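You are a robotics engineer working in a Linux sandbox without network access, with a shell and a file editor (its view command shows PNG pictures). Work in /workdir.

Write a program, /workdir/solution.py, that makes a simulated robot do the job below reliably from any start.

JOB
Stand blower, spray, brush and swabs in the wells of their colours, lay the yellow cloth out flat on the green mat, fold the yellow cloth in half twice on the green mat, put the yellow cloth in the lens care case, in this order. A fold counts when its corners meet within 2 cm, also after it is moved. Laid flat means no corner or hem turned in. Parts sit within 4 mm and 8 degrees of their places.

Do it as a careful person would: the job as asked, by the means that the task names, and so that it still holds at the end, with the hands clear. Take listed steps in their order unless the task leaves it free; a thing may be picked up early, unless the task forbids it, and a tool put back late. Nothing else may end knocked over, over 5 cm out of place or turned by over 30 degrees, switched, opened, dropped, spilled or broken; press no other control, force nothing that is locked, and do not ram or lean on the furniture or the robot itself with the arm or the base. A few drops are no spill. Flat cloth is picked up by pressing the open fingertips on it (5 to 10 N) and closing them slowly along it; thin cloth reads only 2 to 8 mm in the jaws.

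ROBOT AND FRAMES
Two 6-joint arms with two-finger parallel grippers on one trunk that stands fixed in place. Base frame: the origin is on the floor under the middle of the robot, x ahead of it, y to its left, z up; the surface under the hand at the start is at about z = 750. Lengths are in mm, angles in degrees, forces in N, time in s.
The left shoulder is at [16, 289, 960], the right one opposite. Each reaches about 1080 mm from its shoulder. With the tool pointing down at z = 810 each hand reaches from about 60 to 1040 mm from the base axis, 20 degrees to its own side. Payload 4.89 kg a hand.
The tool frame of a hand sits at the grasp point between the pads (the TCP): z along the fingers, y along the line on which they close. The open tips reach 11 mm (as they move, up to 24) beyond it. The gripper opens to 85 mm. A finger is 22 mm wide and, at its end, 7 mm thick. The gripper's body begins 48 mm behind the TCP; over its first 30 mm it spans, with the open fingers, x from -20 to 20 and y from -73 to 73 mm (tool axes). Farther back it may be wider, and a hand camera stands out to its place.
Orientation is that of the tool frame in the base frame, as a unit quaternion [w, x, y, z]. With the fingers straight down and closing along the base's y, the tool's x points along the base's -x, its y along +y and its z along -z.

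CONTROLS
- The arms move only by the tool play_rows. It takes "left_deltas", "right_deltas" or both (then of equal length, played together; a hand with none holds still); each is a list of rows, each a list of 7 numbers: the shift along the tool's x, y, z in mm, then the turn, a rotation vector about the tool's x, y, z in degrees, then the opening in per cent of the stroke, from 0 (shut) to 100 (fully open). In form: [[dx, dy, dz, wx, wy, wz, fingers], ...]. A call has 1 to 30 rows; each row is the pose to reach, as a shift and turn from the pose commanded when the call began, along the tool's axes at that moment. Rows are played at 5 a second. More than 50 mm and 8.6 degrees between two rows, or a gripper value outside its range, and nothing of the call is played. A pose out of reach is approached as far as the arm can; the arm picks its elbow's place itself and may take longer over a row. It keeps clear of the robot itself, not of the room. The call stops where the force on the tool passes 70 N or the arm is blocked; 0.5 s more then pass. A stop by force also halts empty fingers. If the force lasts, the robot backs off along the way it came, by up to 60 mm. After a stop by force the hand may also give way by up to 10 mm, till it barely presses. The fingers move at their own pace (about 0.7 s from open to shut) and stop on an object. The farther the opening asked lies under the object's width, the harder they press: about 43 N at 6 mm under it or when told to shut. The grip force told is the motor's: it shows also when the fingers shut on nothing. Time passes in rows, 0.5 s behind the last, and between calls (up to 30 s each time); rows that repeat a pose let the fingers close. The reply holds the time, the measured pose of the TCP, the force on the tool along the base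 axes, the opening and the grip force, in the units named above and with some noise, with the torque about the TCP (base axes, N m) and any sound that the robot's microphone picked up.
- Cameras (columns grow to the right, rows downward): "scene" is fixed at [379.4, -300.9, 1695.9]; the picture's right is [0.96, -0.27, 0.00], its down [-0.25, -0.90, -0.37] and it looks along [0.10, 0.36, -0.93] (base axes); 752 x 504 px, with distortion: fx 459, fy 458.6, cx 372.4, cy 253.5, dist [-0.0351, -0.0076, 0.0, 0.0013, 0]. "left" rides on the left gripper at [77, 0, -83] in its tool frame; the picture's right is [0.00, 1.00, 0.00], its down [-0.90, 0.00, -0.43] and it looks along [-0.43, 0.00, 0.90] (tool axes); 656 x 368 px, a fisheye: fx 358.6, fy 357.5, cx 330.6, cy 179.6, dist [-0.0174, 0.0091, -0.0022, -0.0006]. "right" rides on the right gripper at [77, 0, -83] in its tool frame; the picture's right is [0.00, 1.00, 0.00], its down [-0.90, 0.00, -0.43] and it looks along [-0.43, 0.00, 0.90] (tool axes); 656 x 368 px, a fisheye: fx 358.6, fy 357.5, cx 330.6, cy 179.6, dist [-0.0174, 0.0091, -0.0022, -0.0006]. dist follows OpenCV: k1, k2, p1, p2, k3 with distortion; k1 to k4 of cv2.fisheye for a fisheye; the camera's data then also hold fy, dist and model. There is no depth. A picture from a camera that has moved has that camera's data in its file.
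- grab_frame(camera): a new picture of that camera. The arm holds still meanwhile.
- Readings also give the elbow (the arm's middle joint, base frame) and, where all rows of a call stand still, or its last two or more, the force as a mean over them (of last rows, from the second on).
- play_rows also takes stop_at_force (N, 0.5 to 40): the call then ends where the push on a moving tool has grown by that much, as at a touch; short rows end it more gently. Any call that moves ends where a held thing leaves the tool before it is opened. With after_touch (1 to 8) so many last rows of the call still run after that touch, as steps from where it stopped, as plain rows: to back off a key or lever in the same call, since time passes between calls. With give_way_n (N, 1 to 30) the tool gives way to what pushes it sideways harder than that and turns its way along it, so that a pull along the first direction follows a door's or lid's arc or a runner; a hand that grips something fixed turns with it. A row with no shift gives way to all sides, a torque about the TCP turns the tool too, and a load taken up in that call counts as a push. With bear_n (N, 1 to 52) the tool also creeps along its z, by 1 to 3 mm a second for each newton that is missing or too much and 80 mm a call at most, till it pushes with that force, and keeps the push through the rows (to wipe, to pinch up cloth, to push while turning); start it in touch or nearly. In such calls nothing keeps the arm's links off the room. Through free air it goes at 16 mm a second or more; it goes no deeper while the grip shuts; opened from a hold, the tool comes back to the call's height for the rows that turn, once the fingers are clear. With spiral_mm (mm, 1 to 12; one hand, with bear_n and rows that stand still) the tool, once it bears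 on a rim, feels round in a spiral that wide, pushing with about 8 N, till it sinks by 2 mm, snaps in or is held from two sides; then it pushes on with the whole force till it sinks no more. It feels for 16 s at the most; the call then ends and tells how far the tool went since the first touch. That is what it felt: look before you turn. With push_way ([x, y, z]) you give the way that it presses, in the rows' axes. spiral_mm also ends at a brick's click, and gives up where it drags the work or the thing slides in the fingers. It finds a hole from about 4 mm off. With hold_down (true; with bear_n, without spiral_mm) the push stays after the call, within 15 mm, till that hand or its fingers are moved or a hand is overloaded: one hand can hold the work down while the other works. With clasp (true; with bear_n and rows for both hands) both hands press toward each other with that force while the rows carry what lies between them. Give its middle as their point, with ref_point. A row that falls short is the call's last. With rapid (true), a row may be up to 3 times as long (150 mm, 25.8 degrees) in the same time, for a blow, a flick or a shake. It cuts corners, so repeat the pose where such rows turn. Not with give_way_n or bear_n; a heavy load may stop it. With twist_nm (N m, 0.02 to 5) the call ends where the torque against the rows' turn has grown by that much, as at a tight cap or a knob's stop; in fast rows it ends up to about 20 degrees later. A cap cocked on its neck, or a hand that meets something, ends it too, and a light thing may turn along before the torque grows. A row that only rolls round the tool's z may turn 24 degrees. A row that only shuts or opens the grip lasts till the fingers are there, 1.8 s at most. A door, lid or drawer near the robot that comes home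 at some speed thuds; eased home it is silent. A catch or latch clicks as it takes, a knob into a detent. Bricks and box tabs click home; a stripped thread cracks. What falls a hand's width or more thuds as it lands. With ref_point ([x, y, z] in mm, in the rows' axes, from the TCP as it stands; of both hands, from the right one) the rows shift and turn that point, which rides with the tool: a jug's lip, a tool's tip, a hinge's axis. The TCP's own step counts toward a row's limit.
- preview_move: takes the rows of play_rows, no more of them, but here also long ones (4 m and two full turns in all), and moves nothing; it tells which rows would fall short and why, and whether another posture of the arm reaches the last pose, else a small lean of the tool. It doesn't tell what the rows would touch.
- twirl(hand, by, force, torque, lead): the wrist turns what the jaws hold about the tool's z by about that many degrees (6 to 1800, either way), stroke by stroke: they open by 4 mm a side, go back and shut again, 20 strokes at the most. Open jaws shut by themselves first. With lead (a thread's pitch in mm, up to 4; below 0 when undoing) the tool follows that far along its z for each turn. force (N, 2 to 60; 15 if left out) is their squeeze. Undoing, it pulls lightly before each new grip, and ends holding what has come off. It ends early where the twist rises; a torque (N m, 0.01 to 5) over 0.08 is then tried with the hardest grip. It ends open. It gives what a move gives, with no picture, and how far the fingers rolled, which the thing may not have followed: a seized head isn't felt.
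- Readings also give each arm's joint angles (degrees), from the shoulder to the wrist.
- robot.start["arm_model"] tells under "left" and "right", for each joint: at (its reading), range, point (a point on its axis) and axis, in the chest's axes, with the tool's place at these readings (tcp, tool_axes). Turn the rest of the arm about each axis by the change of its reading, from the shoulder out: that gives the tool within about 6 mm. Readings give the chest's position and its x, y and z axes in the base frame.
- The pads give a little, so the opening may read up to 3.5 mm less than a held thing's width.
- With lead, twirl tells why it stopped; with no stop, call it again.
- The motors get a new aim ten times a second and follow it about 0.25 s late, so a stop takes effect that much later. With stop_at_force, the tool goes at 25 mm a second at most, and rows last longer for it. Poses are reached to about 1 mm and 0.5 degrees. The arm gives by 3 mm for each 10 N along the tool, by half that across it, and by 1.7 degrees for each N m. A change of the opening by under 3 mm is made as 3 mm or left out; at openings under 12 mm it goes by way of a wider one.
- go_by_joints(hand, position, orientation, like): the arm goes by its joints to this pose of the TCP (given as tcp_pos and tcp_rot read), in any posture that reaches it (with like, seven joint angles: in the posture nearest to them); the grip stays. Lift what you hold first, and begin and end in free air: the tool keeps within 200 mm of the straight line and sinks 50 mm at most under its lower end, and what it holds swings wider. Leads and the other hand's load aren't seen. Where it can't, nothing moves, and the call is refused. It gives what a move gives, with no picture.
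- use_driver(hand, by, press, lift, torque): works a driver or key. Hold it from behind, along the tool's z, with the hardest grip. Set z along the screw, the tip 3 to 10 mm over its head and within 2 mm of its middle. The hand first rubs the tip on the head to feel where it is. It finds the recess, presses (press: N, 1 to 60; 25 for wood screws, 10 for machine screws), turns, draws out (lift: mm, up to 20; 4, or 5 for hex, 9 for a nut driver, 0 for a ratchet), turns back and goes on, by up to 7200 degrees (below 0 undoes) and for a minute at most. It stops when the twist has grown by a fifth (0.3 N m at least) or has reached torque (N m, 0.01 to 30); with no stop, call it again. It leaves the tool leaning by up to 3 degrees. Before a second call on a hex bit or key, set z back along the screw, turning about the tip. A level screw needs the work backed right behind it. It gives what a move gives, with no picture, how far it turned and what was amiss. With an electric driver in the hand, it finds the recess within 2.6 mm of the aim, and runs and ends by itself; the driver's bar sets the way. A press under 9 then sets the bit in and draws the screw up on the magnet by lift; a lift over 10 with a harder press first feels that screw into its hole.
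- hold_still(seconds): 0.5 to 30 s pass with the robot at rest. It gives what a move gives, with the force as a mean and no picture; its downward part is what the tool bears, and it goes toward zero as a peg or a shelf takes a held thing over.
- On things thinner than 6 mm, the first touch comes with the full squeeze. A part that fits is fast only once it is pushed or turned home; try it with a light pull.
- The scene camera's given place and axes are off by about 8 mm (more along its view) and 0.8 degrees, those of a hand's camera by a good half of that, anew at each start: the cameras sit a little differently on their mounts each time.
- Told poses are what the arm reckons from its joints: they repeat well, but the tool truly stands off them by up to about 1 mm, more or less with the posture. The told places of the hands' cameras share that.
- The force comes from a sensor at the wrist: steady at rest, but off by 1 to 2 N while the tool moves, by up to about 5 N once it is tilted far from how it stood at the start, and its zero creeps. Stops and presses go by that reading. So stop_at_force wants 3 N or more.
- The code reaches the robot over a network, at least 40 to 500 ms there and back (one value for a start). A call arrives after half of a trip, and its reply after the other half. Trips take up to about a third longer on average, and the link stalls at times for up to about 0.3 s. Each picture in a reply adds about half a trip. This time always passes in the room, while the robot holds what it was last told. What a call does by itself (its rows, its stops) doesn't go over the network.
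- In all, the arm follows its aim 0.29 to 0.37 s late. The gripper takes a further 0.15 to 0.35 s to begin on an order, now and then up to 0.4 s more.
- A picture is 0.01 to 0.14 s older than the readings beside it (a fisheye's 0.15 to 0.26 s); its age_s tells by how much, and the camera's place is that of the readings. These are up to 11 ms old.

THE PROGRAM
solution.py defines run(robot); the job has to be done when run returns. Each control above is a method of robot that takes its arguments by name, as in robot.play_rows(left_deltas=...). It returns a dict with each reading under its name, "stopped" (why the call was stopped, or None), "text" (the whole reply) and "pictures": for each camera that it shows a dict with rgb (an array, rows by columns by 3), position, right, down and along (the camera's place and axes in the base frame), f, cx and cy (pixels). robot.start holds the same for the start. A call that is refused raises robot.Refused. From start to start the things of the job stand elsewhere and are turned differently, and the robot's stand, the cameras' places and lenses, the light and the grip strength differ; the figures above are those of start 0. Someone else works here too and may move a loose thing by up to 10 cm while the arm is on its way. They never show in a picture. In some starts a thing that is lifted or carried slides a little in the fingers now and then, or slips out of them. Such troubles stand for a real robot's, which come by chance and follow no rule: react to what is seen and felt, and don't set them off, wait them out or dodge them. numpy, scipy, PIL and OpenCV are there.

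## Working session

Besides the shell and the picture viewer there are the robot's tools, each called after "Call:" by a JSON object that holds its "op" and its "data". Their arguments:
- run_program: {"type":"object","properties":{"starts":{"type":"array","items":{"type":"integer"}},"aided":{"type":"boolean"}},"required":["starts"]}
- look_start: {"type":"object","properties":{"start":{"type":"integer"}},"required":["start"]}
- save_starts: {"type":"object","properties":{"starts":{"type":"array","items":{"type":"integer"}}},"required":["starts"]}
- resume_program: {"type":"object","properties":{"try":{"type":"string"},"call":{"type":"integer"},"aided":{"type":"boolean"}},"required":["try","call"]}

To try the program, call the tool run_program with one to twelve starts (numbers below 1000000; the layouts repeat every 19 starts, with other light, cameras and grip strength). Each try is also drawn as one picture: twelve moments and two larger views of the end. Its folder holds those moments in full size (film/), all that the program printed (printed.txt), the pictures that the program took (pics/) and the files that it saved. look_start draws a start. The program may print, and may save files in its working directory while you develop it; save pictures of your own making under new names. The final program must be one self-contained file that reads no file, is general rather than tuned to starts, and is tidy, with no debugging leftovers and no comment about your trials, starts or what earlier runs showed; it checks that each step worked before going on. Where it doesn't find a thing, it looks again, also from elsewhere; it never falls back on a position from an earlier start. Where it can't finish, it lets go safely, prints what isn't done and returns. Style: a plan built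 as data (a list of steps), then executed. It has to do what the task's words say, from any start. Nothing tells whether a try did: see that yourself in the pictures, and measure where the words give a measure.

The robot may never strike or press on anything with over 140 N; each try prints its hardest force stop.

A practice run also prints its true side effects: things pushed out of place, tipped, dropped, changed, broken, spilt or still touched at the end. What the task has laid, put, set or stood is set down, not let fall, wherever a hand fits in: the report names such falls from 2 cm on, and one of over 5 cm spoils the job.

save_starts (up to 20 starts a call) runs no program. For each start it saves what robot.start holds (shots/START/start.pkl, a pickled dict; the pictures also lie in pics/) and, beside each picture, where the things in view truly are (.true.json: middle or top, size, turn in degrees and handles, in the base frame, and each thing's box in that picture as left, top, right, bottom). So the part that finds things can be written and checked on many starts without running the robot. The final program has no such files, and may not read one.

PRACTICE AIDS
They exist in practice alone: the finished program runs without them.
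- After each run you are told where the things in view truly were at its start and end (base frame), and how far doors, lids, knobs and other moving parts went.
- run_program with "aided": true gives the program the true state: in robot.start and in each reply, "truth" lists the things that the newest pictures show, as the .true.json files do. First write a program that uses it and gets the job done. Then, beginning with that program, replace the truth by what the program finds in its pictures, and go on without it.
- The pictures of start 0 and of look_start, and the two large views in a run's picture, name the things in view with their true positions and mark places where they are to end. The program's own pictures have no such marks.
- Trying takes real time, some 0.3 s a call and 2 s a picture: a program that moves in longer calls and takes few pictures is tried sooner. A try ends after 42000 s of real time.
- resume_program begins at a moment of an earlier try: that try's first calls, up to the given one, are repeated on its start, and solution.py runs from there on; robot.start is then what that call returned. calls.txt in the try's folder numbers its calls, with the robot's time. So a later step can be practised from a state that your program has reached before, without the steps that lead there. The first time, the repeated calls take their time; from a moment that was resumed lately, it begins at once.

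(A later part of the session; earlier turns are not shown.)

```bash
cd /workdir; wc -l dev/src/*; cat dev/src/10_camera.py dev/src/30_motion.py
```

```text
   219 dev/src/10_camera.py
   530 dev/src/20_vision.py
   185 dev/src/30_motion.py
   587 dev/src/40_items.py
   592 dev/src/50_cloth.py
    56 dev/src/90_main.py
  2169 total
"""Stands four lens care items in their wells, spreads and folds the cloth, and packs it.

Lengths are in mm, angles in degrees, forces in N; places are in the base frame.
"""
import contextlib
import functools
import itertools
import re
from collections import namedtuple

import cv2
import numpy as np
from scipy import ndimage
from scipy.optimize import least_squares, minimize
from scipy.spatial.transform import Rotation as Rot

HANDS = ('left', 'right')
TABLE_Z = 750.0
MAT_Z = 752.0


class Trouble(Exception):
    """A step cannot be finished."""


# ---------------------------------------------------------------- plane geometry

def unit(angle):
    return np.array([np.cos(np.radians(angle)), np.sin(np.radians(angle))])


def heading(v):
    return float(np.degrees(np.arctan2(v[1], v[0])))


def turned(points, angle):
    c, s = unit(angle)
    return np.asarray(points, float) @ np.array([[c, s], [-s, c]])


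def wrap(angle, near=0.0, period=360.0):
    return (angle - near + period / 2) % period - period / 2 + near


def norm(v):
    return np.linalg.norm(v, axis=-1)


def at(xy, z):
    return np.array([xy[0], xy[1], z], float)


def box_corners(middle, size, angle=0.0):
    signs = np.array([[1, 1], [-1, 1], [-1, -1], [1, -1]])
    return turned(signs * np.asarray(size) / 2, angle) + middle


def box_distance(points, middle, size, angle=0.0):
    """Signed distance of points from a rectangle, negative inside."""
    q = np.abs(turned(np.asarray(points) - middle, -angle)) - np.asarray(size) / 2
    return norm(np.maximum(q, 0)) + np.minimum(q.max(axis=-1), 0)


# ---------------------------------------------------------------- cameras

class View:
    """A picture with its camera; `mount` is a small shift and turn of the camera in its own axes."""

    def __init__(self, picture, mount=None, gap=85.0):
        self.picture = picture
        self.rgb = np.ascontiguousarray(picture['rgb'])
        self.fisheye = picture.get('model') == 'fisheye'
        self.dist = np.array(picture.get('dist', np.zeros(5)), float)
        self.focal = np.array([picture['f'], picture.get('fy', picture['f'])])
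        self.middle = np.array([picture['cx'], picture['cy']])
        self.told_axes = np.stack([picture[k] for k in ('right', 'down', 'along')], axis=1)
        self.eye, self.axes = self.pose(np.zeros(6) if mount is None else mount)
        self.clear = np.ones(self.rgb.shape[:2], np.uint8)
        if self.fisheye:
            finger = FINGER_SHUT + (FINGER_OPEN - FINGER_SHUT) * gap / 85
            for side in (1, -1):
                cv2.fillPoly(self.clear, [np.int32(finger * [side, 1] + self.middle)], 0)

    def pose(self, mount):
        turn = Rot.from_rotvec(mount[3:], degrees=True).as_matrix()
        return self.picture['position'] + self.told_axes @ mount[:3], self.told_axes @ turn

    def project(self, points):
        x, y, z = np.moveaxis((np.asarray(points, float) - self.eye) @ self.axes, -1, 0)
        k = self.dist
        if self.fisheye:
            r = np.maximum(np.hypot(x, y), 1e-9)
            t = np.arctan2(r, z)
            gain = t * np.polyval([k[3], k[2], k[1], k[0], 1], t * t) / r
            u, v = x * gain, y * gain
            valid = t < 1.35
        else:
            a, b = x / np.maximum(z, 1), y / np.maximum(z, 1)
            r2 = a * a + b * b
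            gain = np.polyval([k[4], k[1], k[0], 1], r2)
            u = a * gain + 2 * k[2] * a * b + k[3] * (r2 + 2 * a * a)
            v = b * gain + k[2] * (r2 + 2 * b * b) + 2 * k[3] * a * b
            valid = r2 < 1.6
        return np.where(valid[..., None], np.stack([u, v], -1) * self.focal + self.middle, -1000.0)

    def rays(self, pixels):
        """Unit rays through pixels, in the camera's own axes."""
        matrix = np.array([[self.focal[0], 0, self.middle[0]], [0, self.focal[1], self.middle[1]], [0, 0, 1]])
        undo = cv2.fisheye.undistortPoints if self.fisheye else cv2.undistortPoints
        flat = undo(np.asarray(pixels, float).reshape(-1, 1, 2), matrix, self.dist).reshape(-1, 2)
        rays = np.column_stack([flat, np.ones(len(flat))])
        return rays / norm(rays)[:, None]

    def on_level(self, pixels, z):
        return hit_level(self.eye, self.rays(pixels) @ self.axes.T, z)

    def sample(self, image, points):
        uv = self.project(points).astype(np.float32)
        grid = uv.reshape(-1, uv.shape[-2], 2)
        out = cv2.remap(image, grid[..., 0], grid[..., 1], cv2.INTER_LINEAR)
        return out.reshape(uv.shape[:-1] + image.shape[2:])


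def hit_level(eye, rays, z):
    return eye[:2] + rays[:, :2] * ((z - eye[2]) / np.minimum(rays[:, 2], -1e-3))[:, None]


# A finger's outline in a hand camera's picture, in pixels from the middle.
FINGER_OPEN = np.array([[325, 200], [275, 115], [200, 110], [150, 42], [105, 42], [90, 95], [115, 200]])
FINGER_SHUT = np.array([[290, 200], [130, 90], [60, 80], [38, 14], [-4, 14], [-4, 95], [-4, 200]])


class Plan:
    """A view redrawn from above on the level z: rows run along x, columns along y."""

    def __init__(self, view, middle, half, z, step=1.0):
        self.view, self.z, self.step = view, z, step
        self.origin = np.asarray(middle, float)[:2] - half
        count = int(2 * half / step) + 1
        self.xy = self.origin + step * np.stack(np.mgrid[:count, :count], -1)
        uv = view.project(np.dstack([self.xy, np.full((count, count), z)])).astype(np.float32)
        self.rgb = cv2.remap(view.rgb, uv[..., 0], uv[..., 1], cv2.INTER_LINEAR)
        self.seen = cv2.remap(view.clear * 255, uv[..., 0], uv[..., 1], cv2.INTER_LINEAR) > 250

    def place(self, pixels):
        return self.origin + self.step * np.asarray(pixels, float)[..., ::-1]

    def read(self, image, xy):
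        index = np.moveaxis((np.asarray(xy, float) - self.origin) / self.step, -1, 0)
        return ndimage.map_coordinates(image, index, order=1, mode='constant')


def peak(scores):
    """Place (column, row) and height of a map's peak, to a fraction of a cell."""
    _, top, _, (col, row) = cv2.minMaxLoc(scores)
    place = np.array([col, row], float)
    if 0 < col < scores.shape[1] - 1 and 0 < row < scores.shape[0] - 1:
        for axis, (a, b) in enumerate([(scores[row, col - 1], scores[row, col + 1]),
                                       (scores[row - 1, col], scores[row + 1, col])]):
            place[axis] += 0.5 * (b - a) / max(2 * top - a - b, 1e-6)
    return place, top


def common_marks(first, second, middle, search):
    """Rays of two views to the same marks in the grain of the table top."""
    patch, plans, greys = 14, [], []
    for view in (first, second):
        plan = Plan(view, middle, 330, TABLE_Z)
        grey = np.log(plan.rgb.astype(np.float32)[..., :2].sum(axis=2) + 20)
        greys.append(cv2.GaussianBlur(grey, (0, 0), 1.2) - cv2.GaussianBlur(grey, (0, 0), 6))
        plans.append(plan)
    bare = [(is_colour(p.rgb, 'wood') | is_colour(p.rgb, 'green')) & p.seen for p in plans]
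    usable = ndimage.minimum_filter(ndimage.median_filter(bare[0] & bare[1], 5), 2 * patch + 9, mode='constant')
    usable &= ndimage.minimum_filter(np.ones_like(usable), 2 * (patch + search) + 3, mode='constant')
    marks = cv2.goodFeaturesToTrack(greys[0], 250, 0.002, 12, mask=usable.astype(np.uint8), blockSize=13)
    pairs = []
    for col, row in ([] if marks is None else marks[:, 0].astype(int)):
        reach = patch + search
        scores = cv2.matchTemplate(greys[1][row - reach:row + reach + 1, col - reach:col + reach + 1],
                                   greys[0][row - patch:row + patch + 1, col - patch:col + patch + 1],
                                   cv2.TM_CCOEFF_NORMED)
        place, score = peak(scores)
        if score > 0.7 and np.abs(place - search).max() < search - 1:
            pairs.append([[col, row], place - search + [col, row]])
    pairs = np.array(pairs, float).reshape(-1, 2, 2)
    rays = []
    for k, plan in enumerate(plans):
        points = np.column_stack([plan.place(pairs[:, k]), np.full(len(pairs), TABLE_Z)])
        rays.append((points - plan.view.eye) @ plan.view.axes)
    levels = np.where(plans[0].read(is_colour(plans[0].rgb, 'green') * 1.0, plans[0].place(pairs[:, 0])) > 0.5,
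                      MAT_Z, TABLE_Z)
    return rays[0], rays[1], levels


def fit_mounts(shots, middle):
    """How each camera sits on its mount, from the agreement of its views of the table top."""
    names = sorted({name for name, _ in shots})
    spread = np.concatenate([[8, 8, 12, 0.8, 0.8, 0.8] if n == 'scene' else [4, 4, 4, 0.5, 0.5, 0.5]
                             for n in names])
    values, misses = np.zeros(6 * len(names)), np.zeros(0)
    for search in (26, 6):
        mounts = dict(zip(names, values.reshape(-1, 6)))
        views = [(name, View(picture, mounts[name])) for name, picture in shots]
        links = [(a, b, *common_marks(a[1], b[1], middle, search))
                 for a, b in itertools.combinations(views, 2)]

        def gaps(x):
            trial = dict(zip(names, x.reshape(-1, 6)))
            out = []
            for a, b, rays_a, rays_b, levels in links:
                (eye_a, axes_a), (eye_b, axes_b) = a[1].pose(trial[a[0]]), b[1].pose(trial[b[0]])
                out.append(hit_level(eye_a, rays_a @ axes_a.T, levels) - hit_level(eye_b, rays_b @ axes_b.T, levels))
            return np.concatenate(out)

        for scale in (4.0, 0.7):
            values = least_squares(lambda x: np.concatenate([gaps(x).ravel(), x / spread]), values,
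                                   loss='cauchy', f_scale=scale, x_scale=spread, max_nfev=25).x
        misses = norm(gaps(values))
    return dict(zip(names, values.reshape(-1, 6))), misses


# ---------------------------------------------------------------- the robot

OPEN = 85.0
POINTING_DOWN = Rot.from_matrix(np.diag([-1.0, 1.0, -1.0]))
CAMERA_BACK, CAMERA_UP = 77.0, 83.0
OUTWARD = {'left': 1.0, 'right': -1.0}

# yaw: heading from the camera to the fingers, which close across it; lean: where the fingertips point.
Pose = namedtuple('Pose', 'pos yaw gap lean', defaults=[(0.0, 0.0)])


class Slipped(Exception):
    """What a hand held has left it."""


class Blocked(Exception):
    """A move ended against something."""


def rotation(pose):
    tilt = Rot.from_rotvec([pose.lean[1], -pose.lean[0], 0], degrees=True)
    return tilt * Rot.from_euler('z', pose.yaw, degrees=True) * POINTING_DOWN


def between(a, b, share):
    return Pose(*(np.asarray(p, float) + (np.asarray(q, float) - p) * share for p, q in zip(a, b)))


def tip_reach(gap):
    """How far the fingertips stand out beyond the grasp point."""
    return 24 - 13 * (gap / OPEN) ** 2.5


def other(hand):
    return HANDS[1 - HANDS.index(hand)]


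class Rig:
    """The two arms and three cameras, moved by poses in the base frame."""

    def __init__(self, robot):
        self.robot = robot
        self.readings = dict(robot.start)
        self.mounts = {}
        chest = np.array(robot.start['chest position'])
        self.shoulder = {hand: chest + robot.start['arm_model'][hand]['point'][0] for hand in HANDS}
        self.aim = {hand: Pose(None, 0.0, min(self.width(hand), OPEN)) for hand in HANDS}
        for hand in HANDS:
            self.sync(hand)

    def pos(self, hand):
        return np.array(self.readings[hand + '_tcp_pos'], float)

    def force(self, hand):
        return np.array(self.readings[hand + '_contact_force'], float)

    def width(self, hand):
        return self.readings[hand + '_width']

    def sync(self, hand, pressing=0.0):
        """Takes the measured pose as the commanded one; a pressing arm has given way."""
        w, x, y, z = self.readings[hand + '_tcp_rot']
        turn = Rot.from_quat([x, y, z, w])
        axis = turn.apply([0, 0, 1])
        lean = axis[:2] / max(norm(axis[:2]), 1e-9) * np.degrees(np.arccos(np.clip(-axis[2], -1, 1)))
        level = rotation(Pose(None, 0.0, 0.0, lean))
        yaw = -np.degrees((level.inv() * turn).as_rotvec()[2])
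        old = self.aim[hand]
        self.aim[hand] = Pose(self.pos(hand) + 0.3 * pressing * axis, wrap(yaw, old.yaw), old.gap, lean)

    def bearing(self, hand, xy):
        """The heading of the arm when its hand is over a place."""
        way = np.asarray(xy)[:2] - self.shoulder[hand][:2]
        return heading(way) + OUTWARD[hand] * np.degrees(np.arcsin(min(133 / norm(way), 1)))

    def reaches(self, hand, pose, margin=12.0):
        axis = rotation(pose).apply([0, 0, 1])
        wrist = np.asarray(pose.pos) - 242 * axis
        bearing = self.bearing(hand, wrist)
        normal = at(unit(bearing + 90), 0)
        link = np.cross(axis, normal)
        knuckle = wrist - 100 * link / norm(link) - self.shoulder[hand]
        span = norm(knuckle - normal * (knuckle @ normal))
        return 150 < span < 817 - margin and abs(pose.yaw - bearing) < 165

    def yaws(self, hand, xy, yaw, period=180.0):
        """The equivalent yaws that the wrist can take over a place, the nearest to its present one first."""
        choices = wrap(yaw, 0, period) + period * np.arange(-4, 5)
        return sorted(choices[np.abs(choices - self.bearing(hand, xy)) < 160], key=lambda y: abs(y - self.aim[hand].yaw))

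    def move(self, paths, step=45.0, hold=0, **options):
        """Moves hands together through equally many poses each; True if a touch that was asked for ended it."""
        rows = {hand: [self.aim[hand]] for hand in paths}
        for leg in zip(*paths.values()):
            starts = [rows[hand][-1] for hand in paths]
            count = max(max(norm(np.asarray(b.pos) - a.pos) / step,
                            (abs(b.yaw - a.yaw) + norm(np.asarray(b.lean) - a.lean)) / 8.0, 1)
                        for a, b in zip(starts, leg))
            count = int(np.ceil(count))
            for hand, a, b in zip(paths, starts, leg):
                rows[hand] += [between(a, b, k / count) for k in range(1, count + 1)]
        rows = {hand: poses[1:] + poses[-1:] * hold for hand, poses in rows.items()}
        for _ in range(12):
            left = len(next(iter(rows.values())))
            if not left:
                return False
            size = int(np.ceil(left / np.ceil(left / 30)))
            played = self.play({hand: poses[:size] for hand, poses in rows.items()}, options)
            if played is None:
                return True
            rows = {hand: poses[played:] for hand, poses in rows.items()}
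        raise Blocked('the move does not come to its end')

    def deltas(self, rows):
        """Poses for each hand as the robot takes them."""
        deltas = {}
        for hand, poses in rows.items():
            start, back = self.aim[hand].pos, rotation(self.aim[hand]).inv()
            deltas[hand + '_deltas'] = [
                [*back.apply(pose.pos - start).tolist(), *(back * rotation(pose)).as_rotvec(degrees=True).tolist(),
                 float(np.clip(pose.gap / OPEN * 100, 0, 100))] for pose in poses]
        return deltas

    def can_follow(self, hand, poses):
        """Whether the robot itself finds that an arm reaches a row of poses."""
        text = self.robot.preview_move(**self.deltas({hand: poses}))['text']
        note('preview', text[:200])
        return 'fall short' not in text

    def play(self, rows, options):
        """Plays one call and tells how many of its rows are done; None after a touch that was asked for."""
        reply = self.robot.play_rows(**self.deltas(rows), **options)
        self.readings.update(reply)
        stopped = reply['stopped']
        for hand, poses in rows.items():
            self.aim[hand] = poses[-1]
            if stopped or 'bear_n' in options or norm(self.pos(hand) - poses[-1].pos) > 8:
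                self.sync(hand, 0.0 if stopped else options.get('bear_n', 0.0))
        note('move', stopped, options, *[(hand, self.pos(hand), self.force(hand), self.width(hand)) for hand in rows])
        if not stopped:
            return len(poses)
        if 'left the tool' in stopped:
            if all(self.pinches(hand) for hand in rows):    # only a fold of cloth has settled in the jaws
                return int(re.search(r'row (\d+)', stopped)[1]) - 1
            raise Slipped(stopped)
        if 'stop_at_force' in options or 'spiral_mm' in options:
            return None
        raise Blocked(stopped)

    def pinches(self, hand):
        """Whether jaws that are told to shut have something thin between them."""
        return self.aim[hand].gap < 7 and self.width(hand) > 0.3

    def go(self, hand, *poses, **options):
        return self.move({hand: poses}, **options)

    def changed(self, hand, rise=0.0, **parts):
        """The hand's commanded pose with some parts changed."""
        pose = self.aim[hand]._replace(**parts)
        return pose._replace(pos=pose.pos + np.array([0, 0, rise]))

    def over(self, hand, pose, height):
        """Up to a height, across at that height and down to a pose."""
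        now = self.aim[hand]
        top = max(height, pose.pos[2])
        return [now._replace(pos=at(now.pos, max(now.pos[2], height))), pose._replace(pos=at(pose.pos, top)), pose]

    def settle(self, *hands):
        self.move({hand: [self.aim[hand]] for hand in hands}, hold=1)

    def picture(self, camera):
        return self.robot.grab_frame(camera=camera)['pictures'][camera]

    def view(self, camera):
        """A new picture; a hand that takes one is at rest in free air, so its pose is read anew."""
        if camera in HANDS:
            self.sync(camera)
        return View(self.picture(camera), self.mounts.get(camera), self.width(camera) if camera in HANDS else OPEN)


def camera_over(xy, height, yaw, back=0.0):
    """The pose that has the hand's camera at a height, `back` short of a place."""
    return Pose(at(np.asarray(xy) + unit(yaw) * (CAMERA_BACK - back), height - CAMERA_UP), yaw, OPEN)
```

```bash
cd /workdir; cat dev/src/40_items.py
```

```text
# ---------------------------------------------------------------- the work place

CLEAR_Z = 905.0     # a hand's grasp point at this height passes over everything on the table


class Bench:
    """The robot and what is known of the things before it."""

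    def __init__(self, robot):
        self.rig = Rig(robot)
        self.mat = None
        self.case = None
        self.case_home = None
        self.loose = {}     # item name -> where it stands on the table
        self.stood = []     # the items in their wells
        self.heap = np.zeros((0, 2))
        self.cloth = None
        self.busy = None    # the hand that carries an item

    def on_mat(self, x, y):
        return self.mat.middle + turned([x, y], self.mat.angle)

    def idle_gap(self, hand):
        return self.rig.aim[hand].gap if hand == self.busy else OPEN

    def rest_pose(self, hand):
        return Pose(np.array([340.0, OUTWARD[hand] * 520, 1030.0]), 0.0, self.idle_gap(hand))

    def park(self, *hands):
        rig = self.rig
        away = [hand for hand in hands if norm(rig.aim[hand].pos - self.rest_pose(hand).pos) > 10]
        if away:
            rig.move({hand: rig.over(hand, self.rest_pose(hand), CLEAR_Z) for hand in away})

    def within_reach(self, hand, pose):
        """A pose, drawn toward the shoulder as far as needed."""
        for _ in range(40):
            if self.rig.reaches(hand, pose):
                break
            pose = pose._replace(pos=pose.pos + at(unit(heading(self.rig.shoulder[hand] - pose.pos)), 0) * 10)
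        return pose

    def look(self, hand, pose):
        pose = pose._replace(gap=self.idle_gap(hand))
        self.rig.go(hand, *self.rig.over(hand, pose, CLEAR_Z), hold=2)
        return self.rig.view(hand)

    def look_at(self, hand, xy, height, yaw=0.0):
        """A view with a place in the middle of the part of the picture that the fingers leave free."""
        return self.look(hand, self.within_reach(hand, camera_over(xy, height, yaw, 0.3 * (height - TABLE_Z))))

    def overview(self):
        """Views of the whole work place, from the scene camera and from both hands."""
        rig = self.rig
        self.park(*HANDS)
        views = [rig.view('scene')]
        for hand in HANDS:
            views.append(self.look_at(hand, self.on_mat(0, OUTWARD[hand] * 280), 1150))
        return views


def survey(bench):
    """Finds the mat, measures how the cameras sit, then finds the case, the items and the cloth."""
    rig = bench.rig
    start_views = [View(picture) for picture in rig.robot.start['pictures'].values()]
    bench.park(*HANDS)
    shots = [('scene', rig.picture('scene'))]
    ahead = np.array([600.0, 0.0])
    mat = find_mat([View(shots[0][1])], ahead, 500) or find_mat(start_views, ahead, 500)
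    for hand in HANDS:
        if mat is None:
            mat = find_mat([bench.look_at(hand, ahead + [0, OUTWARD[hand] * 100], 1250)], ahead, 500)
            bench.park(hand)
    if mat is None:
        raise Trouble('the green mat is not in sight')
    bench.mat = mat
    for yaw, height, back in ((80, 1010, 90), (0, 1100, 130), (-80, 1050, 110)):
        rig.move({hand: [camera_over(bench.on_mat(-40, OUTWARD[hand] * 240), height, OUTWARD[hand] * yaw, back)]
                  for hand in HANDS}, hold=2)
        shots += [(hand, rig.picture(hand)) for hand in HANDS]
    rig.mounts, misses = fit_mounts(shots, mat.middle)
    note('mounts', rig.mounts, len(misses), np.median(misses))
    views = [View(picture, rig.mounts[name]) for name, picture in shots]
    bench.mat = find_mat(views, mat.middle, 300) or mat
    bench.case = find_case(views[:1] + views[1::2], bench.on_mat(0, 250), 300)
    if bench.case is None:
        locate_case(bench, 'left')
    take_stock(bench, views[:1] + views[2::2], bench.on_mat(0, -280), 300)


def take_stock(bench, views, near, half):
    """Notes where the loose items and the cloth are."""
    for item in ITEMS:
        if item not in bench.stood:
            place = find_item(views, item, near, half, exclude=lambda xy: in_case(bench, xy))
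            if place is not None:
                bench.loose[item.name] = place
    plan = Plan(views[0], near, half, TABLE_Z + 15, 10.0)
    bench.heap = plan.xy[largest_patch(is_colour(plan.rgb, 'yellow'))]


def in_case(bench, xy):
    return box_distance(xy, bench.case.middle, CASE_SIZE, bench.case.angle) < 8


def locate_case(bench, hand, view=None):
    """Finds the case again: in a given view, then from above, then from everywhere."""
    near = bench.case.middle if bench.case else bench.on_mat(0, 250)
    case = view and find_case([view], near, 130)
    case = case or find_case([bench.look_at(hand, near, 1100)], near, 200)
    case = case or find_case(bench.overview(), bench.on_mat(0, 200), 450)
    if not case:
        raise Trouble('the lens care case is not in sight')
    bench.case = case
    return case


# ---------------------------------------------------------------- standing the items

def obstacles(bench, but=None):
    """Places, radii and top heights of what stands about."""
    things = [(bench.loose[i.name], i.width / 2, TABLE_Z + item_height(i))
              for i in ITEMS if i.name in bench.loose and i is not but]
    things += [(on_case(bench.case, i.well), i.width / 2, CASE_FLOOR_Z + item_height(i)) for i in bench.stood]
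    return things


def hand_clearance(bench, xy, yaw, but=None):
    """The room between a low hand (fingers, knuckles and camera) and the things that stand about."""
    room = [min(box_distance(place, xy, (34, 136), yaw), box_distance(place, xy - unit(yaw) * 70, (50, 40), yaw) + 25) - radius
            for place, radius, _ in obstacles(bench, but)]
    return min(room, default=100.0)


def grasp_yaw(bench, hand, item, place, liked):
    def merit(yaw):
        tips = place + np.outer([-1, 1], unit(yaw + 90)) * (item.width / 2 + 16)
        cloth = min(norm(bench.heap[:, None] - tips).min(initial=30.0), 30)
        return min(hand_clearance(bench, place, yaw, item), 25) + 0.4 * cloth - 0.02 * abs(yaw - liked)
    return max(bench.rig.bearing(hand, place) + np.arange(-140, 141, 10), key=merit)


def carry_path(bench, item, start, goal):
    """Poses that take an item from one pose to another, as low as the things on the way allow."""
    count = int(max(norm(goal.pos[:2] - start.pos[:2]) / 15, 1)) + 1
    poses = [between(start, goal, share) for share in np.linspace(0, 1, count + 1)]
    xy = np.array([pose.pos[:2] for pose in poses])
    foot = np.full(len(xy), MAT_Z + 12)
    foot[box_distance(xy, bench.case.middle, CASE_SIZE, bench.case.angle) < 45] = CASE_TOP_Z + 14
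    if len(bench.heap):
        foot[norm(xy[:, None] - bench.heap).min(axis=1) < item.width / 2 + 12] = TABLE_Z + 70
    for place, radius, top in obstacles(bench, item):
        for k, pose in enumerate(poses):
            if norm(xy[k] - place) < radius + item.width / 2 + 8 or \
                    box_distance(place, xy[k], (30, item.width + 24), pose.yaw) < radius + 4:
                foot[k] = max(foot[k], top + 10)
            elif box_distance(place, xy[k], (40, 140), pose.yaw) < radius + 6:
                foot[k] = max(foot[k], top - item.grip_height - 5)
    foot = ndimage.maximum_filter1d(foot, 3)
    foot = np.max(foot - 15 * np.abs(np.arange(len(xy))[:, None] - np.arange(len(xy))), axis=1)
    lifted = [pose._replace(pos=at(pose.pos, z + item.grip_height)) for pose, z in zip(poses, foot)]
    bends = [k for k in range(len(xy)) if k in (0, len(xy) - 1) or abs(foot[k - 1] - 2 * foot[k] + foot[k + 1]) > 1]
    return [lifted[k] for k in bends] + [goal]


def holds(rig, hand, item):
    return -4.5 < rig.width(hand) - item.width < 7


def backed(pose, length):
    """A pose drawn back along its fingers."""
    return pose._replace(pos=pose.pos - rotation(pose).apply([0, 0, length]))


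def seize(bench, hand, item, grip):
    """Goes on to a grip and shuts the fingers on an item; False if they meet something or miss it."""
    rig = bench.rig
    if not rig.go(hand, grip, step=5, stop_at_force=5):
        rig.go(hand, grip._replace(gap=item.width + 6), grip._replace(gap=item.width - 7), hold=1)
        if holds(rig, hand, item):
            bench.loose.pop(item.name, None)
            bench.busy = hand
            return True
    rig.go(hand, rig.changed(hand, gap=grip.gap), backed(grip, 70))
    return False


def let_go(bench, hand, item):
    """Opens the fingers round an item and draws them clear of it."""
    rig, bench.busy = bench.rig, None
    loose = rig.changed(hand, gap=min(item.width + 24, 60))
    rig.go(hand, loose, hold=2)
    rig.go(hand, backed(loose, item_height(item) - item.grip_height + 35), step=15)


def put_down(bench, hand, item):
    """Lowers the held item till it touches, and lets go."""
    bench.rig.go(hand, bench.rig.changed(hand, -30), step=3, stop_at_force=4)
    let_go(bench, hand, item)


def set_down(bench, hand, item):
    """Stands the held item on a free place of the mat."""
    rig, place = bench.rig, free_spot(bench, item)
    above = rig.changed(hand, pos=at(place, MAT_Z + item.grip_height + 12))
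    rig.go(hand, *carry_path(bench, item, rig.aim[hand], above), step=30)
    put_down(bench, hand, item)
    bench.loose[item.name] = place


def room_at(bench, item, xy):
    """How far a place is from the other things."""
    return min(*[norm(xy - place) - radius for place, radius, _ in obstacles(bench, item)],
               box_distance(xy, bench.case.middle, CASE_SIZE, bench.case.angle) + 20,
               norm(bench.heap - xy).min(initial=200.0) + 20)


def mat_places(bench):
    return [bench.on_mat(x - 10, y - 20) for x, y in grid((80, 20), (100, 20))]


def free_spot(bench, item):
    """A place on the mat, clear of other things, that both hands reach."""
    places = [xy for xy in mat_places(bench) if all(bench.rig.reaches(h, Pose(at(xy, CLEAR_Z), 0.0, OPEN), 25) for h in HANDS)]
    return max(places, key=lambda xy: min(room_at(bench, item, xy), 95) - 0.05 * norm(xy - bench.on_mat(-40, -60)))


def nearest_hand(bench, xy):
    return min(HANDS, key=lambda hand: norm(xy - bench.rig.shoulder[hand][:2]))


def tug_cloth_off(bench, hand, item):
    """Draws the cloth a little away from an item that it touches."""
    rig, place = bench.rig, bench.loose[item.name]
    view = bench.look(hand, camera_over(place, 1030, rig.yaws(hand, place, heading(bench.heap.mean(axis=0) - place), 360)[0], 12))
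    plan = Plan(view, place, 150, TABLE_Z + 25, 2.0)
    yellow = ndimage.binary_opening(is_colour(plan.rgb, 'yellow'), np.ones((3, 3)))
    note('cloth gap', norm(plan.xy[yellow] - place).min(initial=99.0) - item.width / 2)
    if norm(plan.xy[yellow] - place).min(initial=99.0) > item.width / 2 + 8:
        return
    inner = plan.xy[ndimage.binary_erosion(yellow, iterations=7)]
    for xy in sorted(inner, key=lambda xy: abs(norm(xy - place) - 55))[:400:10]:
        end = xy + unit(heading(bench.heap.mean(axis=0) - place)) * 45
        for yaw in rig.yaws(hand, xy, heading(place - xy), 45):
            if all(hand_clearance(bench, p, yaw) > 12 and rig.reaches(hand, Pose(at(p, CLEAR_Z), yaw, 0.0)) for p in (xy, end)):
                if pinch(rig, {hand: Pose(at(xy, CLEAR_Z), yaw, 40.0)}):
                    rig.go(hand, rig.changed(hand, pos=at(end, rig.aim[hand].pos[2] + 10)), step=8)
                    release(rig, [hand], 44)
                return


def pick_item(bench, hand, item, liked_yaw):
    """Takes an upright item from the table; False if it is not standing where it was last seen, or is missed."""
    rig = bench.rig
    gap = item.width + 24
    if norm(bench.heap - bench.loose[item.name]).min(initial=99.0) < item.width / 2 + 25:
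        tug_cloth_off(bench, hand, item)
    place, height = bench.loose[item.name], CLEAR_Z
    for _ in range(5):
        yaw = grasp_yaw(bench, hand, item, place, liked_yaw) if height == CLEAR_Z else rig.aim[hand].yaw
        pose = Pose(at(place, height), yaw, gap)
        if not rig.reaches(hand, pose):
            return False
        rig.go(hand, *(rig.over(hand, pose, CLEAR_Z) if height == CLEAR_Z else [pose]), hold=2)
        view = rig.view(hand)
        seen = find_item([view], item, place, 130, exclude=lambda xy: in_case(bench, xy))
        if seen is None or norm(seen - place) < 15 and not stands_at(view, item, at(seen, TABLE_Z), bench.case, 15):
            del bench.loose[item.name]
            return False
        shift, place = norm(seen - place), seen
        bench.loose[item.name] = place
        if height < CLEAR_Z and shift < 4:
            rig.go(hand, pose._replace(pos=at(place, height)))
            return seize(bench, hand, item, rig.changed(hand, pos=at(place, TABLE_Z + item.grip_height)))
        height = CLEAR_Z if shift > 15 else TABLE_Z + item_height(item) + tip_reach(gap) + 8
    return False


def well_poses(bench, hand, item):
    """Where the hand holds an item to look at its well, and where the item then stands in it."""
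    well = on_case(bench.case, item.well)
    for yaw in (*bench.rig.yaws(hand, well, bench.case.angle + 180, 360), *bench.rig.yaws(hand, well, bench.case.angle, 360)):
        across = unit(bench.case.angle + 90)
        looking = Pose(at(well - 45 * across, CASE_TOP_Z + 18 + item.grip_height), yaw, item.width - 7)
        seated = looking._replace(pos=at(well, CASE_FLOOR_Z + item.grip_height))
        if all(bench.rig.reaches(hand, p._replace(pos=at(p.pos, CLEAR_Z + 20))) for p in (looking, seated)):
            return looking, seated
    return None


def lower_into(rig, hand, mouth):
    """Lowers an item from 9 mm over its well, feeling round the rim if it catches; True once it is in."""
    def depth():
        return mouth.pos[2] - 9 - rig.pos(hand)[2]

    rig.go(hand, mouth._replace(pos=at(mouth.pos, rig.aim[hand].pos[2])), mouth, step=15, hold=1)
    rig.go(hand, mouth._replace(pos=mouth.pos - [0, 0, 38]), step=3, stop_at_force=5)
    caught = depth()
    note('depth', caught)
    if caught > 11:
        return True
    rig.go(hand, rig.aim[hand], hold=2, bear_n=9, spiral_mm=5)
    note('spiral', depth(), rig.pos(hand) - mouth.pos)
    return depth() > min(caught + 9, 11)


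def put_in_well(bench, hand, item):
    """Stands the held item in its well; False if it had to be put down elsewhere."""
    rig = bench.rig
    empty = [i for i in ITEMS if i not in bench.stood]
    for _ in range(3):
        poses = well_poses(bench, hand, item)
        if poses is None:
            break
        looking, seated = poses
        rig.go(hand, *carry_path(bench, item, rig.aim[hand], looking), step=35, hold=2)
        view = rig.view(hand)
        slide = slid_by(view, item, rig.pos(hand) - item.grip_height * UP, bench.case)
        if slide is None:
            rig.go(hand, rig.changed(hand, 45), step=15)
            rig.go(hand, rig.changed(hand, pos=at(free_spot(bench, item), rig.aim[hand].pos[2])), step=25)
            rig.go(hand, rig.changed(hand, -100), step=5, stop_at_force=4)
            let_go(bench, hand, item)
            return False
        case = find_well(view, bench.case, item, empty)
        if case is None:
            rig.go(hand, rig.changed(hand, 170), hold=2)
            locate_case(bench, hand, rig.view(hand))
            continue
        bench.case = case
        height = WELL_TOP_Z + 9 + item.grip_height + max(slide - 2, 0)
        if lower_into(rig, hand, seated._replace(pos=at(on_case(case, item.well), height))):
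            let_go(bench, hand, item)
            return True
        rig.go(hand, rig.changed(hand, 30), step=15)
    set_down(bench, hand, item)
    return False


def stands_in_well(bench, hand, item):
    """Looks at a well from its side, and from another side if that shows something amiss."""
    rig = bench.rig
    for side in (-1, 1):
        well = on_case(bench.case, item.well)
        pose = camera_over(well + unit(bench.case.angle + 90) * side * 120, 1010,
                           rig.yaws(hand, well, bench.case.angle)[0], 50)
        view = bench.look(hand, bench.within_reach(hand, pose))
        case = locate_case(bench, hand, view)
        if stands_at(view, item, at(on_case(case, item.well), CASE_FLOOR_Z), case, 6.5):
            return True
    return False


def stand_item(bench, item):
    rig = bench.rig
    for _ in range(8):
        try:
            if item.name not in bench.loose and not set_upright(bench, item):
                continue
            above = Pose(at(bench.loose[item.name], CLEAR_Z), 0.0, OPEN)
            takers = [hand for hand in HANDS[::-1] if rig.reaches(hand, above, 20)]
            if not takers:
                raise Trouble(f'the {item.name} is out of reach')
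            hand = next((h for h in takers if well_poses(bench, h, item)), takers[0])
            bench.park(other(hand))
            poses = well_poses(bench, hand, item)
            if (pick_item(bench, hand, item, poses[0].yaw if poses else rig.aim[hand].yaw)
                    and put_in_well(bench, hand, item) and stands_in_well(bench, hand, item)):
                bench.stood.append(item)
                return
        except (Slipped, Blocked) as mishap:
            note('MISHAP', mishap)
            bench.loose.pop(item.name, None)
            clear_hands(bench)
    raise Trouble(f'the {item.name} does not stand in its well')


def check_items(bench):
    """Stands again what no longer stands properly in its well."""
    bench.park('right')
    row = on_case(bench.case, (0, -60))
    view = bench.look('left', bench.within_reach('left', camera_over(row, 1080, bench.rig.yaws('left', row, bench.case.angle)[0], 80)))
    case = locate_case(bench, 'left', view)
    for item in ITEMS:
        if not stands_at(view, item, at(on_case(case, item.well), CASE_FLOOR_Z), case, 6.5):
            bench.park('right')
            if not stands_in_well(bench, 'left', item):
                bench.stood.remove(item)
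                stand_item(bench, item)


def clear_hands(bench):
    """After a mishap: opens the hands where they are and draws them back, up and apart."""
    rig, bench.busy = bench.rig, None
    for hand in HANDS:
        rig.sync(hand)
        for move in (lambda: rig.changed(hand, gap=min(rig.width(hand) + 30, OPEN)), lambda: backed(rig.aim[hand], 40),
                     lambda: rig.changed(hand, pos=rig.aim[hand].pos + [0, OUTWARD[hand] * 25, 60])):
            with contextlib.suppress(Slipped, Blocked):
                rig.go(hand, move(), step=20, hold=1)


# ---------------------------------------------------------------- fallen items

def sight_item(bench, item, near=None):
    """How an item lies or stands, from two close views of each patch of its colour in turn."""
    if near is None:
        views = bench.overview()
        bench.case = find_case(views, bench.case.middle, 130) or bench.case
        places = paint_places(views, item, bench.case, bench.mat.middle)
    for place in [near] if near is not None else places[:5]:
        hand = nearest_hand(bench, place)
        if bench.rig.reaches(hand, Pose(at(place, CLEAR_Z), 0.0, OPEN)):
            bench.park(other(hand))
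            sight = fit_item([bench.look_at(hand, place + [0, side], 1000) for side in (-75, 75)], item, place, bench.case)
            if sight:
                return sight
    return None if near is None else sight_item(bench, item)


def grip_on(bench, item, sight, yaw, lean):
    """The pose that has the fingertips round an item's body, leaning toward its foot and clear of the ground."""
    pose = Pose(None, yaw, item.width + 20, -unit(heading(sight.axis)) * lean)
    way = rotation(pose).apply([0, 0, 1])
    tips = sight.foot + sight.axis * (item.grip_height - 23) + way * 5 * norm(np.cross(way, sight.axis))
    lowest = (CASE_FLOOR_Z + 2 if in_case(bench, tips[:2]) else MAT_Z) + 2 + 11 * unit(lean)[1]
    return pose._replace(pos=tips - way * (max(lowest - tips[2], 0) / -way[2] + 23))


def erecting(bench, hand, item, sight):
    """The grip on a lying item, the pose in which it then stands on the same spot, and the room for both; or None."""
    xy, way, tilt = (sight.foot + 30 * sight.axis)[:2], heading(sight.axis), tilt_of(sight.axis)
    for yaw in bench.rig.yaws(hand, xy, way, 360):
        grip = grip_on(bench, item, sight, yaw, min(tilt - 35, 55))
        stand = grip._replace(lean=grip.lean + unit(way) * tilt)
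        foot = (rotation(stand) * rotation(grip).inv()).apply(sight.foot - grip.pos)
        stand = stand._replace(pos=at(xy, MAT_Z + 12) - foot, gap=item.width - 7)
        if all(bench.rig.reaches(hand, pose._replace(pos=at(pose.pos, z)), 25) for pose in (grip, stand) for z in (780, CLEAR_Z)):
            swept = xy + np.outer(np.linspace(-150, 120, 10), unit(way))
            beyond = box_distance(swept, bench.on_mat(-100, 0), MAT_SIZE + [200, 60], bench.mat.angle).max()
            return grip, stand, min(*(room_at(bench, item, p) - 75 for p in swept), -beyond)
    return None


def fetch(bench, item, sight):
    """Lays a lying item where there is room to stand it up; tells the place."""
    rig, way = bench.rig, heading(sight.axis)
    options = []
    for hand, xy, goal in itertools.product(HANDS, mat_places(bench)[::3], range(-135, 136, 45)):
        plan = erecting(bench, hand, item, Sight(at(xy - 30 * unit(goal), MAT_Z + item.width / 2), at(unit(goal), 0)))
        for yaw in rig.yaws(hand, sight.foot, way) if plan else []:
            grip = grip_on(bench, item, sight, yaw, 0)
            laid = Pose(at(xy, grip.pos[2] + 8), yaw + wrap(goal - way), item.width - 7)
            if all(rig.reaches(hand, pose._replace(pos=at(pose.pos, CLEAR_Z))) for pose in (grip, laid)):
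                options.append((min(plan[2], 25) + min(hand_clearance(bench, grip.pos[:2], yaw, item), 10)
                                - 0.03 * abs(laid.yaw - yaw) - 0.02 * norm(laid.pos - grip.pos), hand, grip, laid))
    if not options:
        raise Trouble(f'the {item.name} lies out of reach')
    _, hand, grip, laid = max(options, key=lambda option: option[0])
    bench.park(other(hand))
    rig.go(hand, *rig.over(hand, backed(grip, 45), CLEAR_Z))
    if not seize(bench, hand, item, grip):
        return None
    way_there = np.linspace(grip.pos[:2], laid.pos[:2], 12)
    crowded = any(norm(way_there - place).min() < radius + 85 for place, radius, _ in obstacles(bench, item))
    rig.go(hand, *rig.over(hand, laid, CLEAR_Z if crowded else grip.pos[2] + 42), step=25)
    rig.go(hand, rig.changed(hand, -45), step=3, stop_at_force=4)
    let_go(bench, hand, item)
    return laid.pos[:2]


def set_upright(bench, item):
    """Finds an item that is lost, has fallen or sits askew, and stands it on the mat; False if that fails."""
    rig, near = bench.rig, None
    for fetched in range(3):
        sight = sight_item(bench, item, near)
        if sight is None:
            return False
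        xy, tilt = sight.foot[:2], tilt_of(sight.axis)
        note('SIGHT', sight, tilt)
        if tilt < 12 and not in_case(bench, xy):
            bench.loose[item.name] = xy
            return True
        if tilt < 50:
            hand = nearest_hand(bench, xy)
            bench.park(other(hand))
            grip = grip_on(bench, item, sight, grasp_yaw(bench, hand, item, xy, rig.yaws(hand, xy, bench.case.angle)[0]), tilt)
            rig.go(hand, *rig.over(hand, backed(grip, 65), CLEAR_Z))
            if not seize(bench, hand, item, grip):
                return False
            rig.go(hand, backed(rig.aim[hand], 30), backed(rig.aim[hand], 40)._replace(lean=(0.0, 0.0)), step=10)
            set_down(bench, hand, item)
            return True
        plans = [(hand, *plan) for hand in HANDS if (plan := erecting(bench, hand, item, sight))]
        hand, grip, stand, room = max(plans, key=lambda plan: plan[3], default=(None, None, None, -np.inf))
        if room > -25 * fetched:
            bench.park(other(hand))
            rig.go(hand, *rig.over(hand, backed(grip, 45), CLEAR_Z))
            if not seize(bench, hand, item, grip):
                return False
            rig.go(hand, rig.changed(hand, 22), stand._replace(pos=stand.pos + 8 * UP), stand, step=15)
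            put_down(bench, hand, item)
            bench.loose[item.name] = (sight.foot + 30 * sight.axis)[:2]
            return True
        near = fetch(bench, item, sight)
    return False


# ---------------------------------------------------------------- making room on the mat

WORK_SIZE = MAT_SIZE + [40, -10]


def free_table(views, case, near):
    """A map of how far each place is from anything that lies on the table, the case apart."""
    plans = [Plan(view, near, 420, TABLE_Z, 3.0) for view in views]
    bare = np.any([(is_colour(p.rgb, 'wood') | is_colour(p.rgb, 'green')) & p.seen for p in plans], axis=0)
    bare |= box_distance(plans[0].xy, case.middle, CASE_SIZE, case.angle) < 18
    return plans[0], ndimage.distance_transform_edt(~ndimage.binary_opening(~bare, np.ones((4, 4)))) * 3.0


def slide_case(bench, goal):
    """Takes the case by a wall of its tray and slides it to a place."""
    rig, hand = bench.rig, 'left'
    bench.park(other(hand))
    for attempt in range(5):
        case = locate_case(bench, hand)
        miss, turn = norm(goal.middle - case.middle), wrap(goal.angle - case.angle)
        if miss < 12 + 4 * attempt and abs(turn) < 6 + 3 * attempt:
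            return
        grips = []
        for local, along in (((0, -136), 0), ((-98.5, -45), 90), ((98.5, -45), 90)):
            xy = on_case(case, local)
            for yaw in rig.yaws(hand, xy, case.angle + along):
                pose = Pose(at(xy, CASE_TOP_Z + 6), yaw, 24.0)
                end = Pose(at(on_case(goal, local), CASE_TOP_Z + 10), yaw + turn, 0.0)
                if all(rig.reaches(hand, p._replace(pos=at(p.pos, CLEAR_Z))) for p in (pose, end)):
                    grips.append((min(hand_clearance(bench, xy, yaw), 50) - 0.3 * xy[1] - 0.05 * abs(yaw), pose, end))
        if not grips or attempt == 4:
            break
        _, pose, end = max(grips, key=lambda grip: grip[0])
        with contextlib.suppress(Slipped, Blocked):
            rig.go(hand, *rig.over(hand, backed(pose, 26), CLEAR_Z))
            if not rig.go(hand, pose, step=5, stop_at_force=6):
                rig.go(hand, pose._replace(gap=0.0), hold=1)
                if rig.width(hand) > 0.4:
                    rig.go(hand, rig.changed(hand, 4), hold=2)
                    rig.go(hand, between(rig.aim[hand], end, 0.03), between(rig.aim[hand], end, 0.97), end, step=8)
                    rig.go(hand, rig.changed(hand, -4), step=2)
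        rig.go(hand, rig.changed(hand, gap=24.0))
        rig.go(hand, rig.changed(hand, 40))
    raise Trouble('the case could not be slid')


def make_room(bench):
    """Slides the case off the part of the mat that the cloth needs."""
    bench.park('right')
    view = bench.look_at('left', bench.case.middle + [30, 60], 1150)
    case = locate_case(bench, 'left', view)
    rim = np.concatenate([on_case(case, np.linspace(a, b, 25)) for a, b in CASE_WALLS[:4]])

    def overlap(shift):
        return max(-box_distance(rim + shift, bench.mat.middle, WORK_SIZE, bench.mat.angle).min(), 0)

    if overlap(np.zeros(2)) < 15:
        return
    views = [view, bench.look_at('left', case.middle + [60, 140], 1120, -70), bench.rig.view('scene')]
    plan, room = free_table(views, case, case.middle + [0, 60])
    front = turned(rim - bench.mat.middle, -bench.mat.angle)[:, 0].min() + MAT_SIZE[0] / 2
    over_table = rim[turned(rim - bench.mat.middle, -bench.mat.angle)[:, 0] > 50 - MAT_SIZE[0] / 2]

    def cost(shift):
        tight = max(15 - min(plan.read(room, over_table + shift * [1, share]).min() for share in (0.5, 1)), 0)
        return norm(shift) + 6 * overlap(shift) + 30 * tight + 30 * max(min(front, 0) - front - shift[0], 0)

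    shift = min(grid((60, 10), (110, 5)) + [-20, 110], key=cost)
    note('shift', shift, cost(shift))
    bench.case_home = bench.case_home or case
    slide_case(bench, Spot(case.middle + shift, case.angle))


def case_back(bench):
    if bench.case_home is not None:
        slide_case(bench, bench.case_home)
        bench.case_home = None
```

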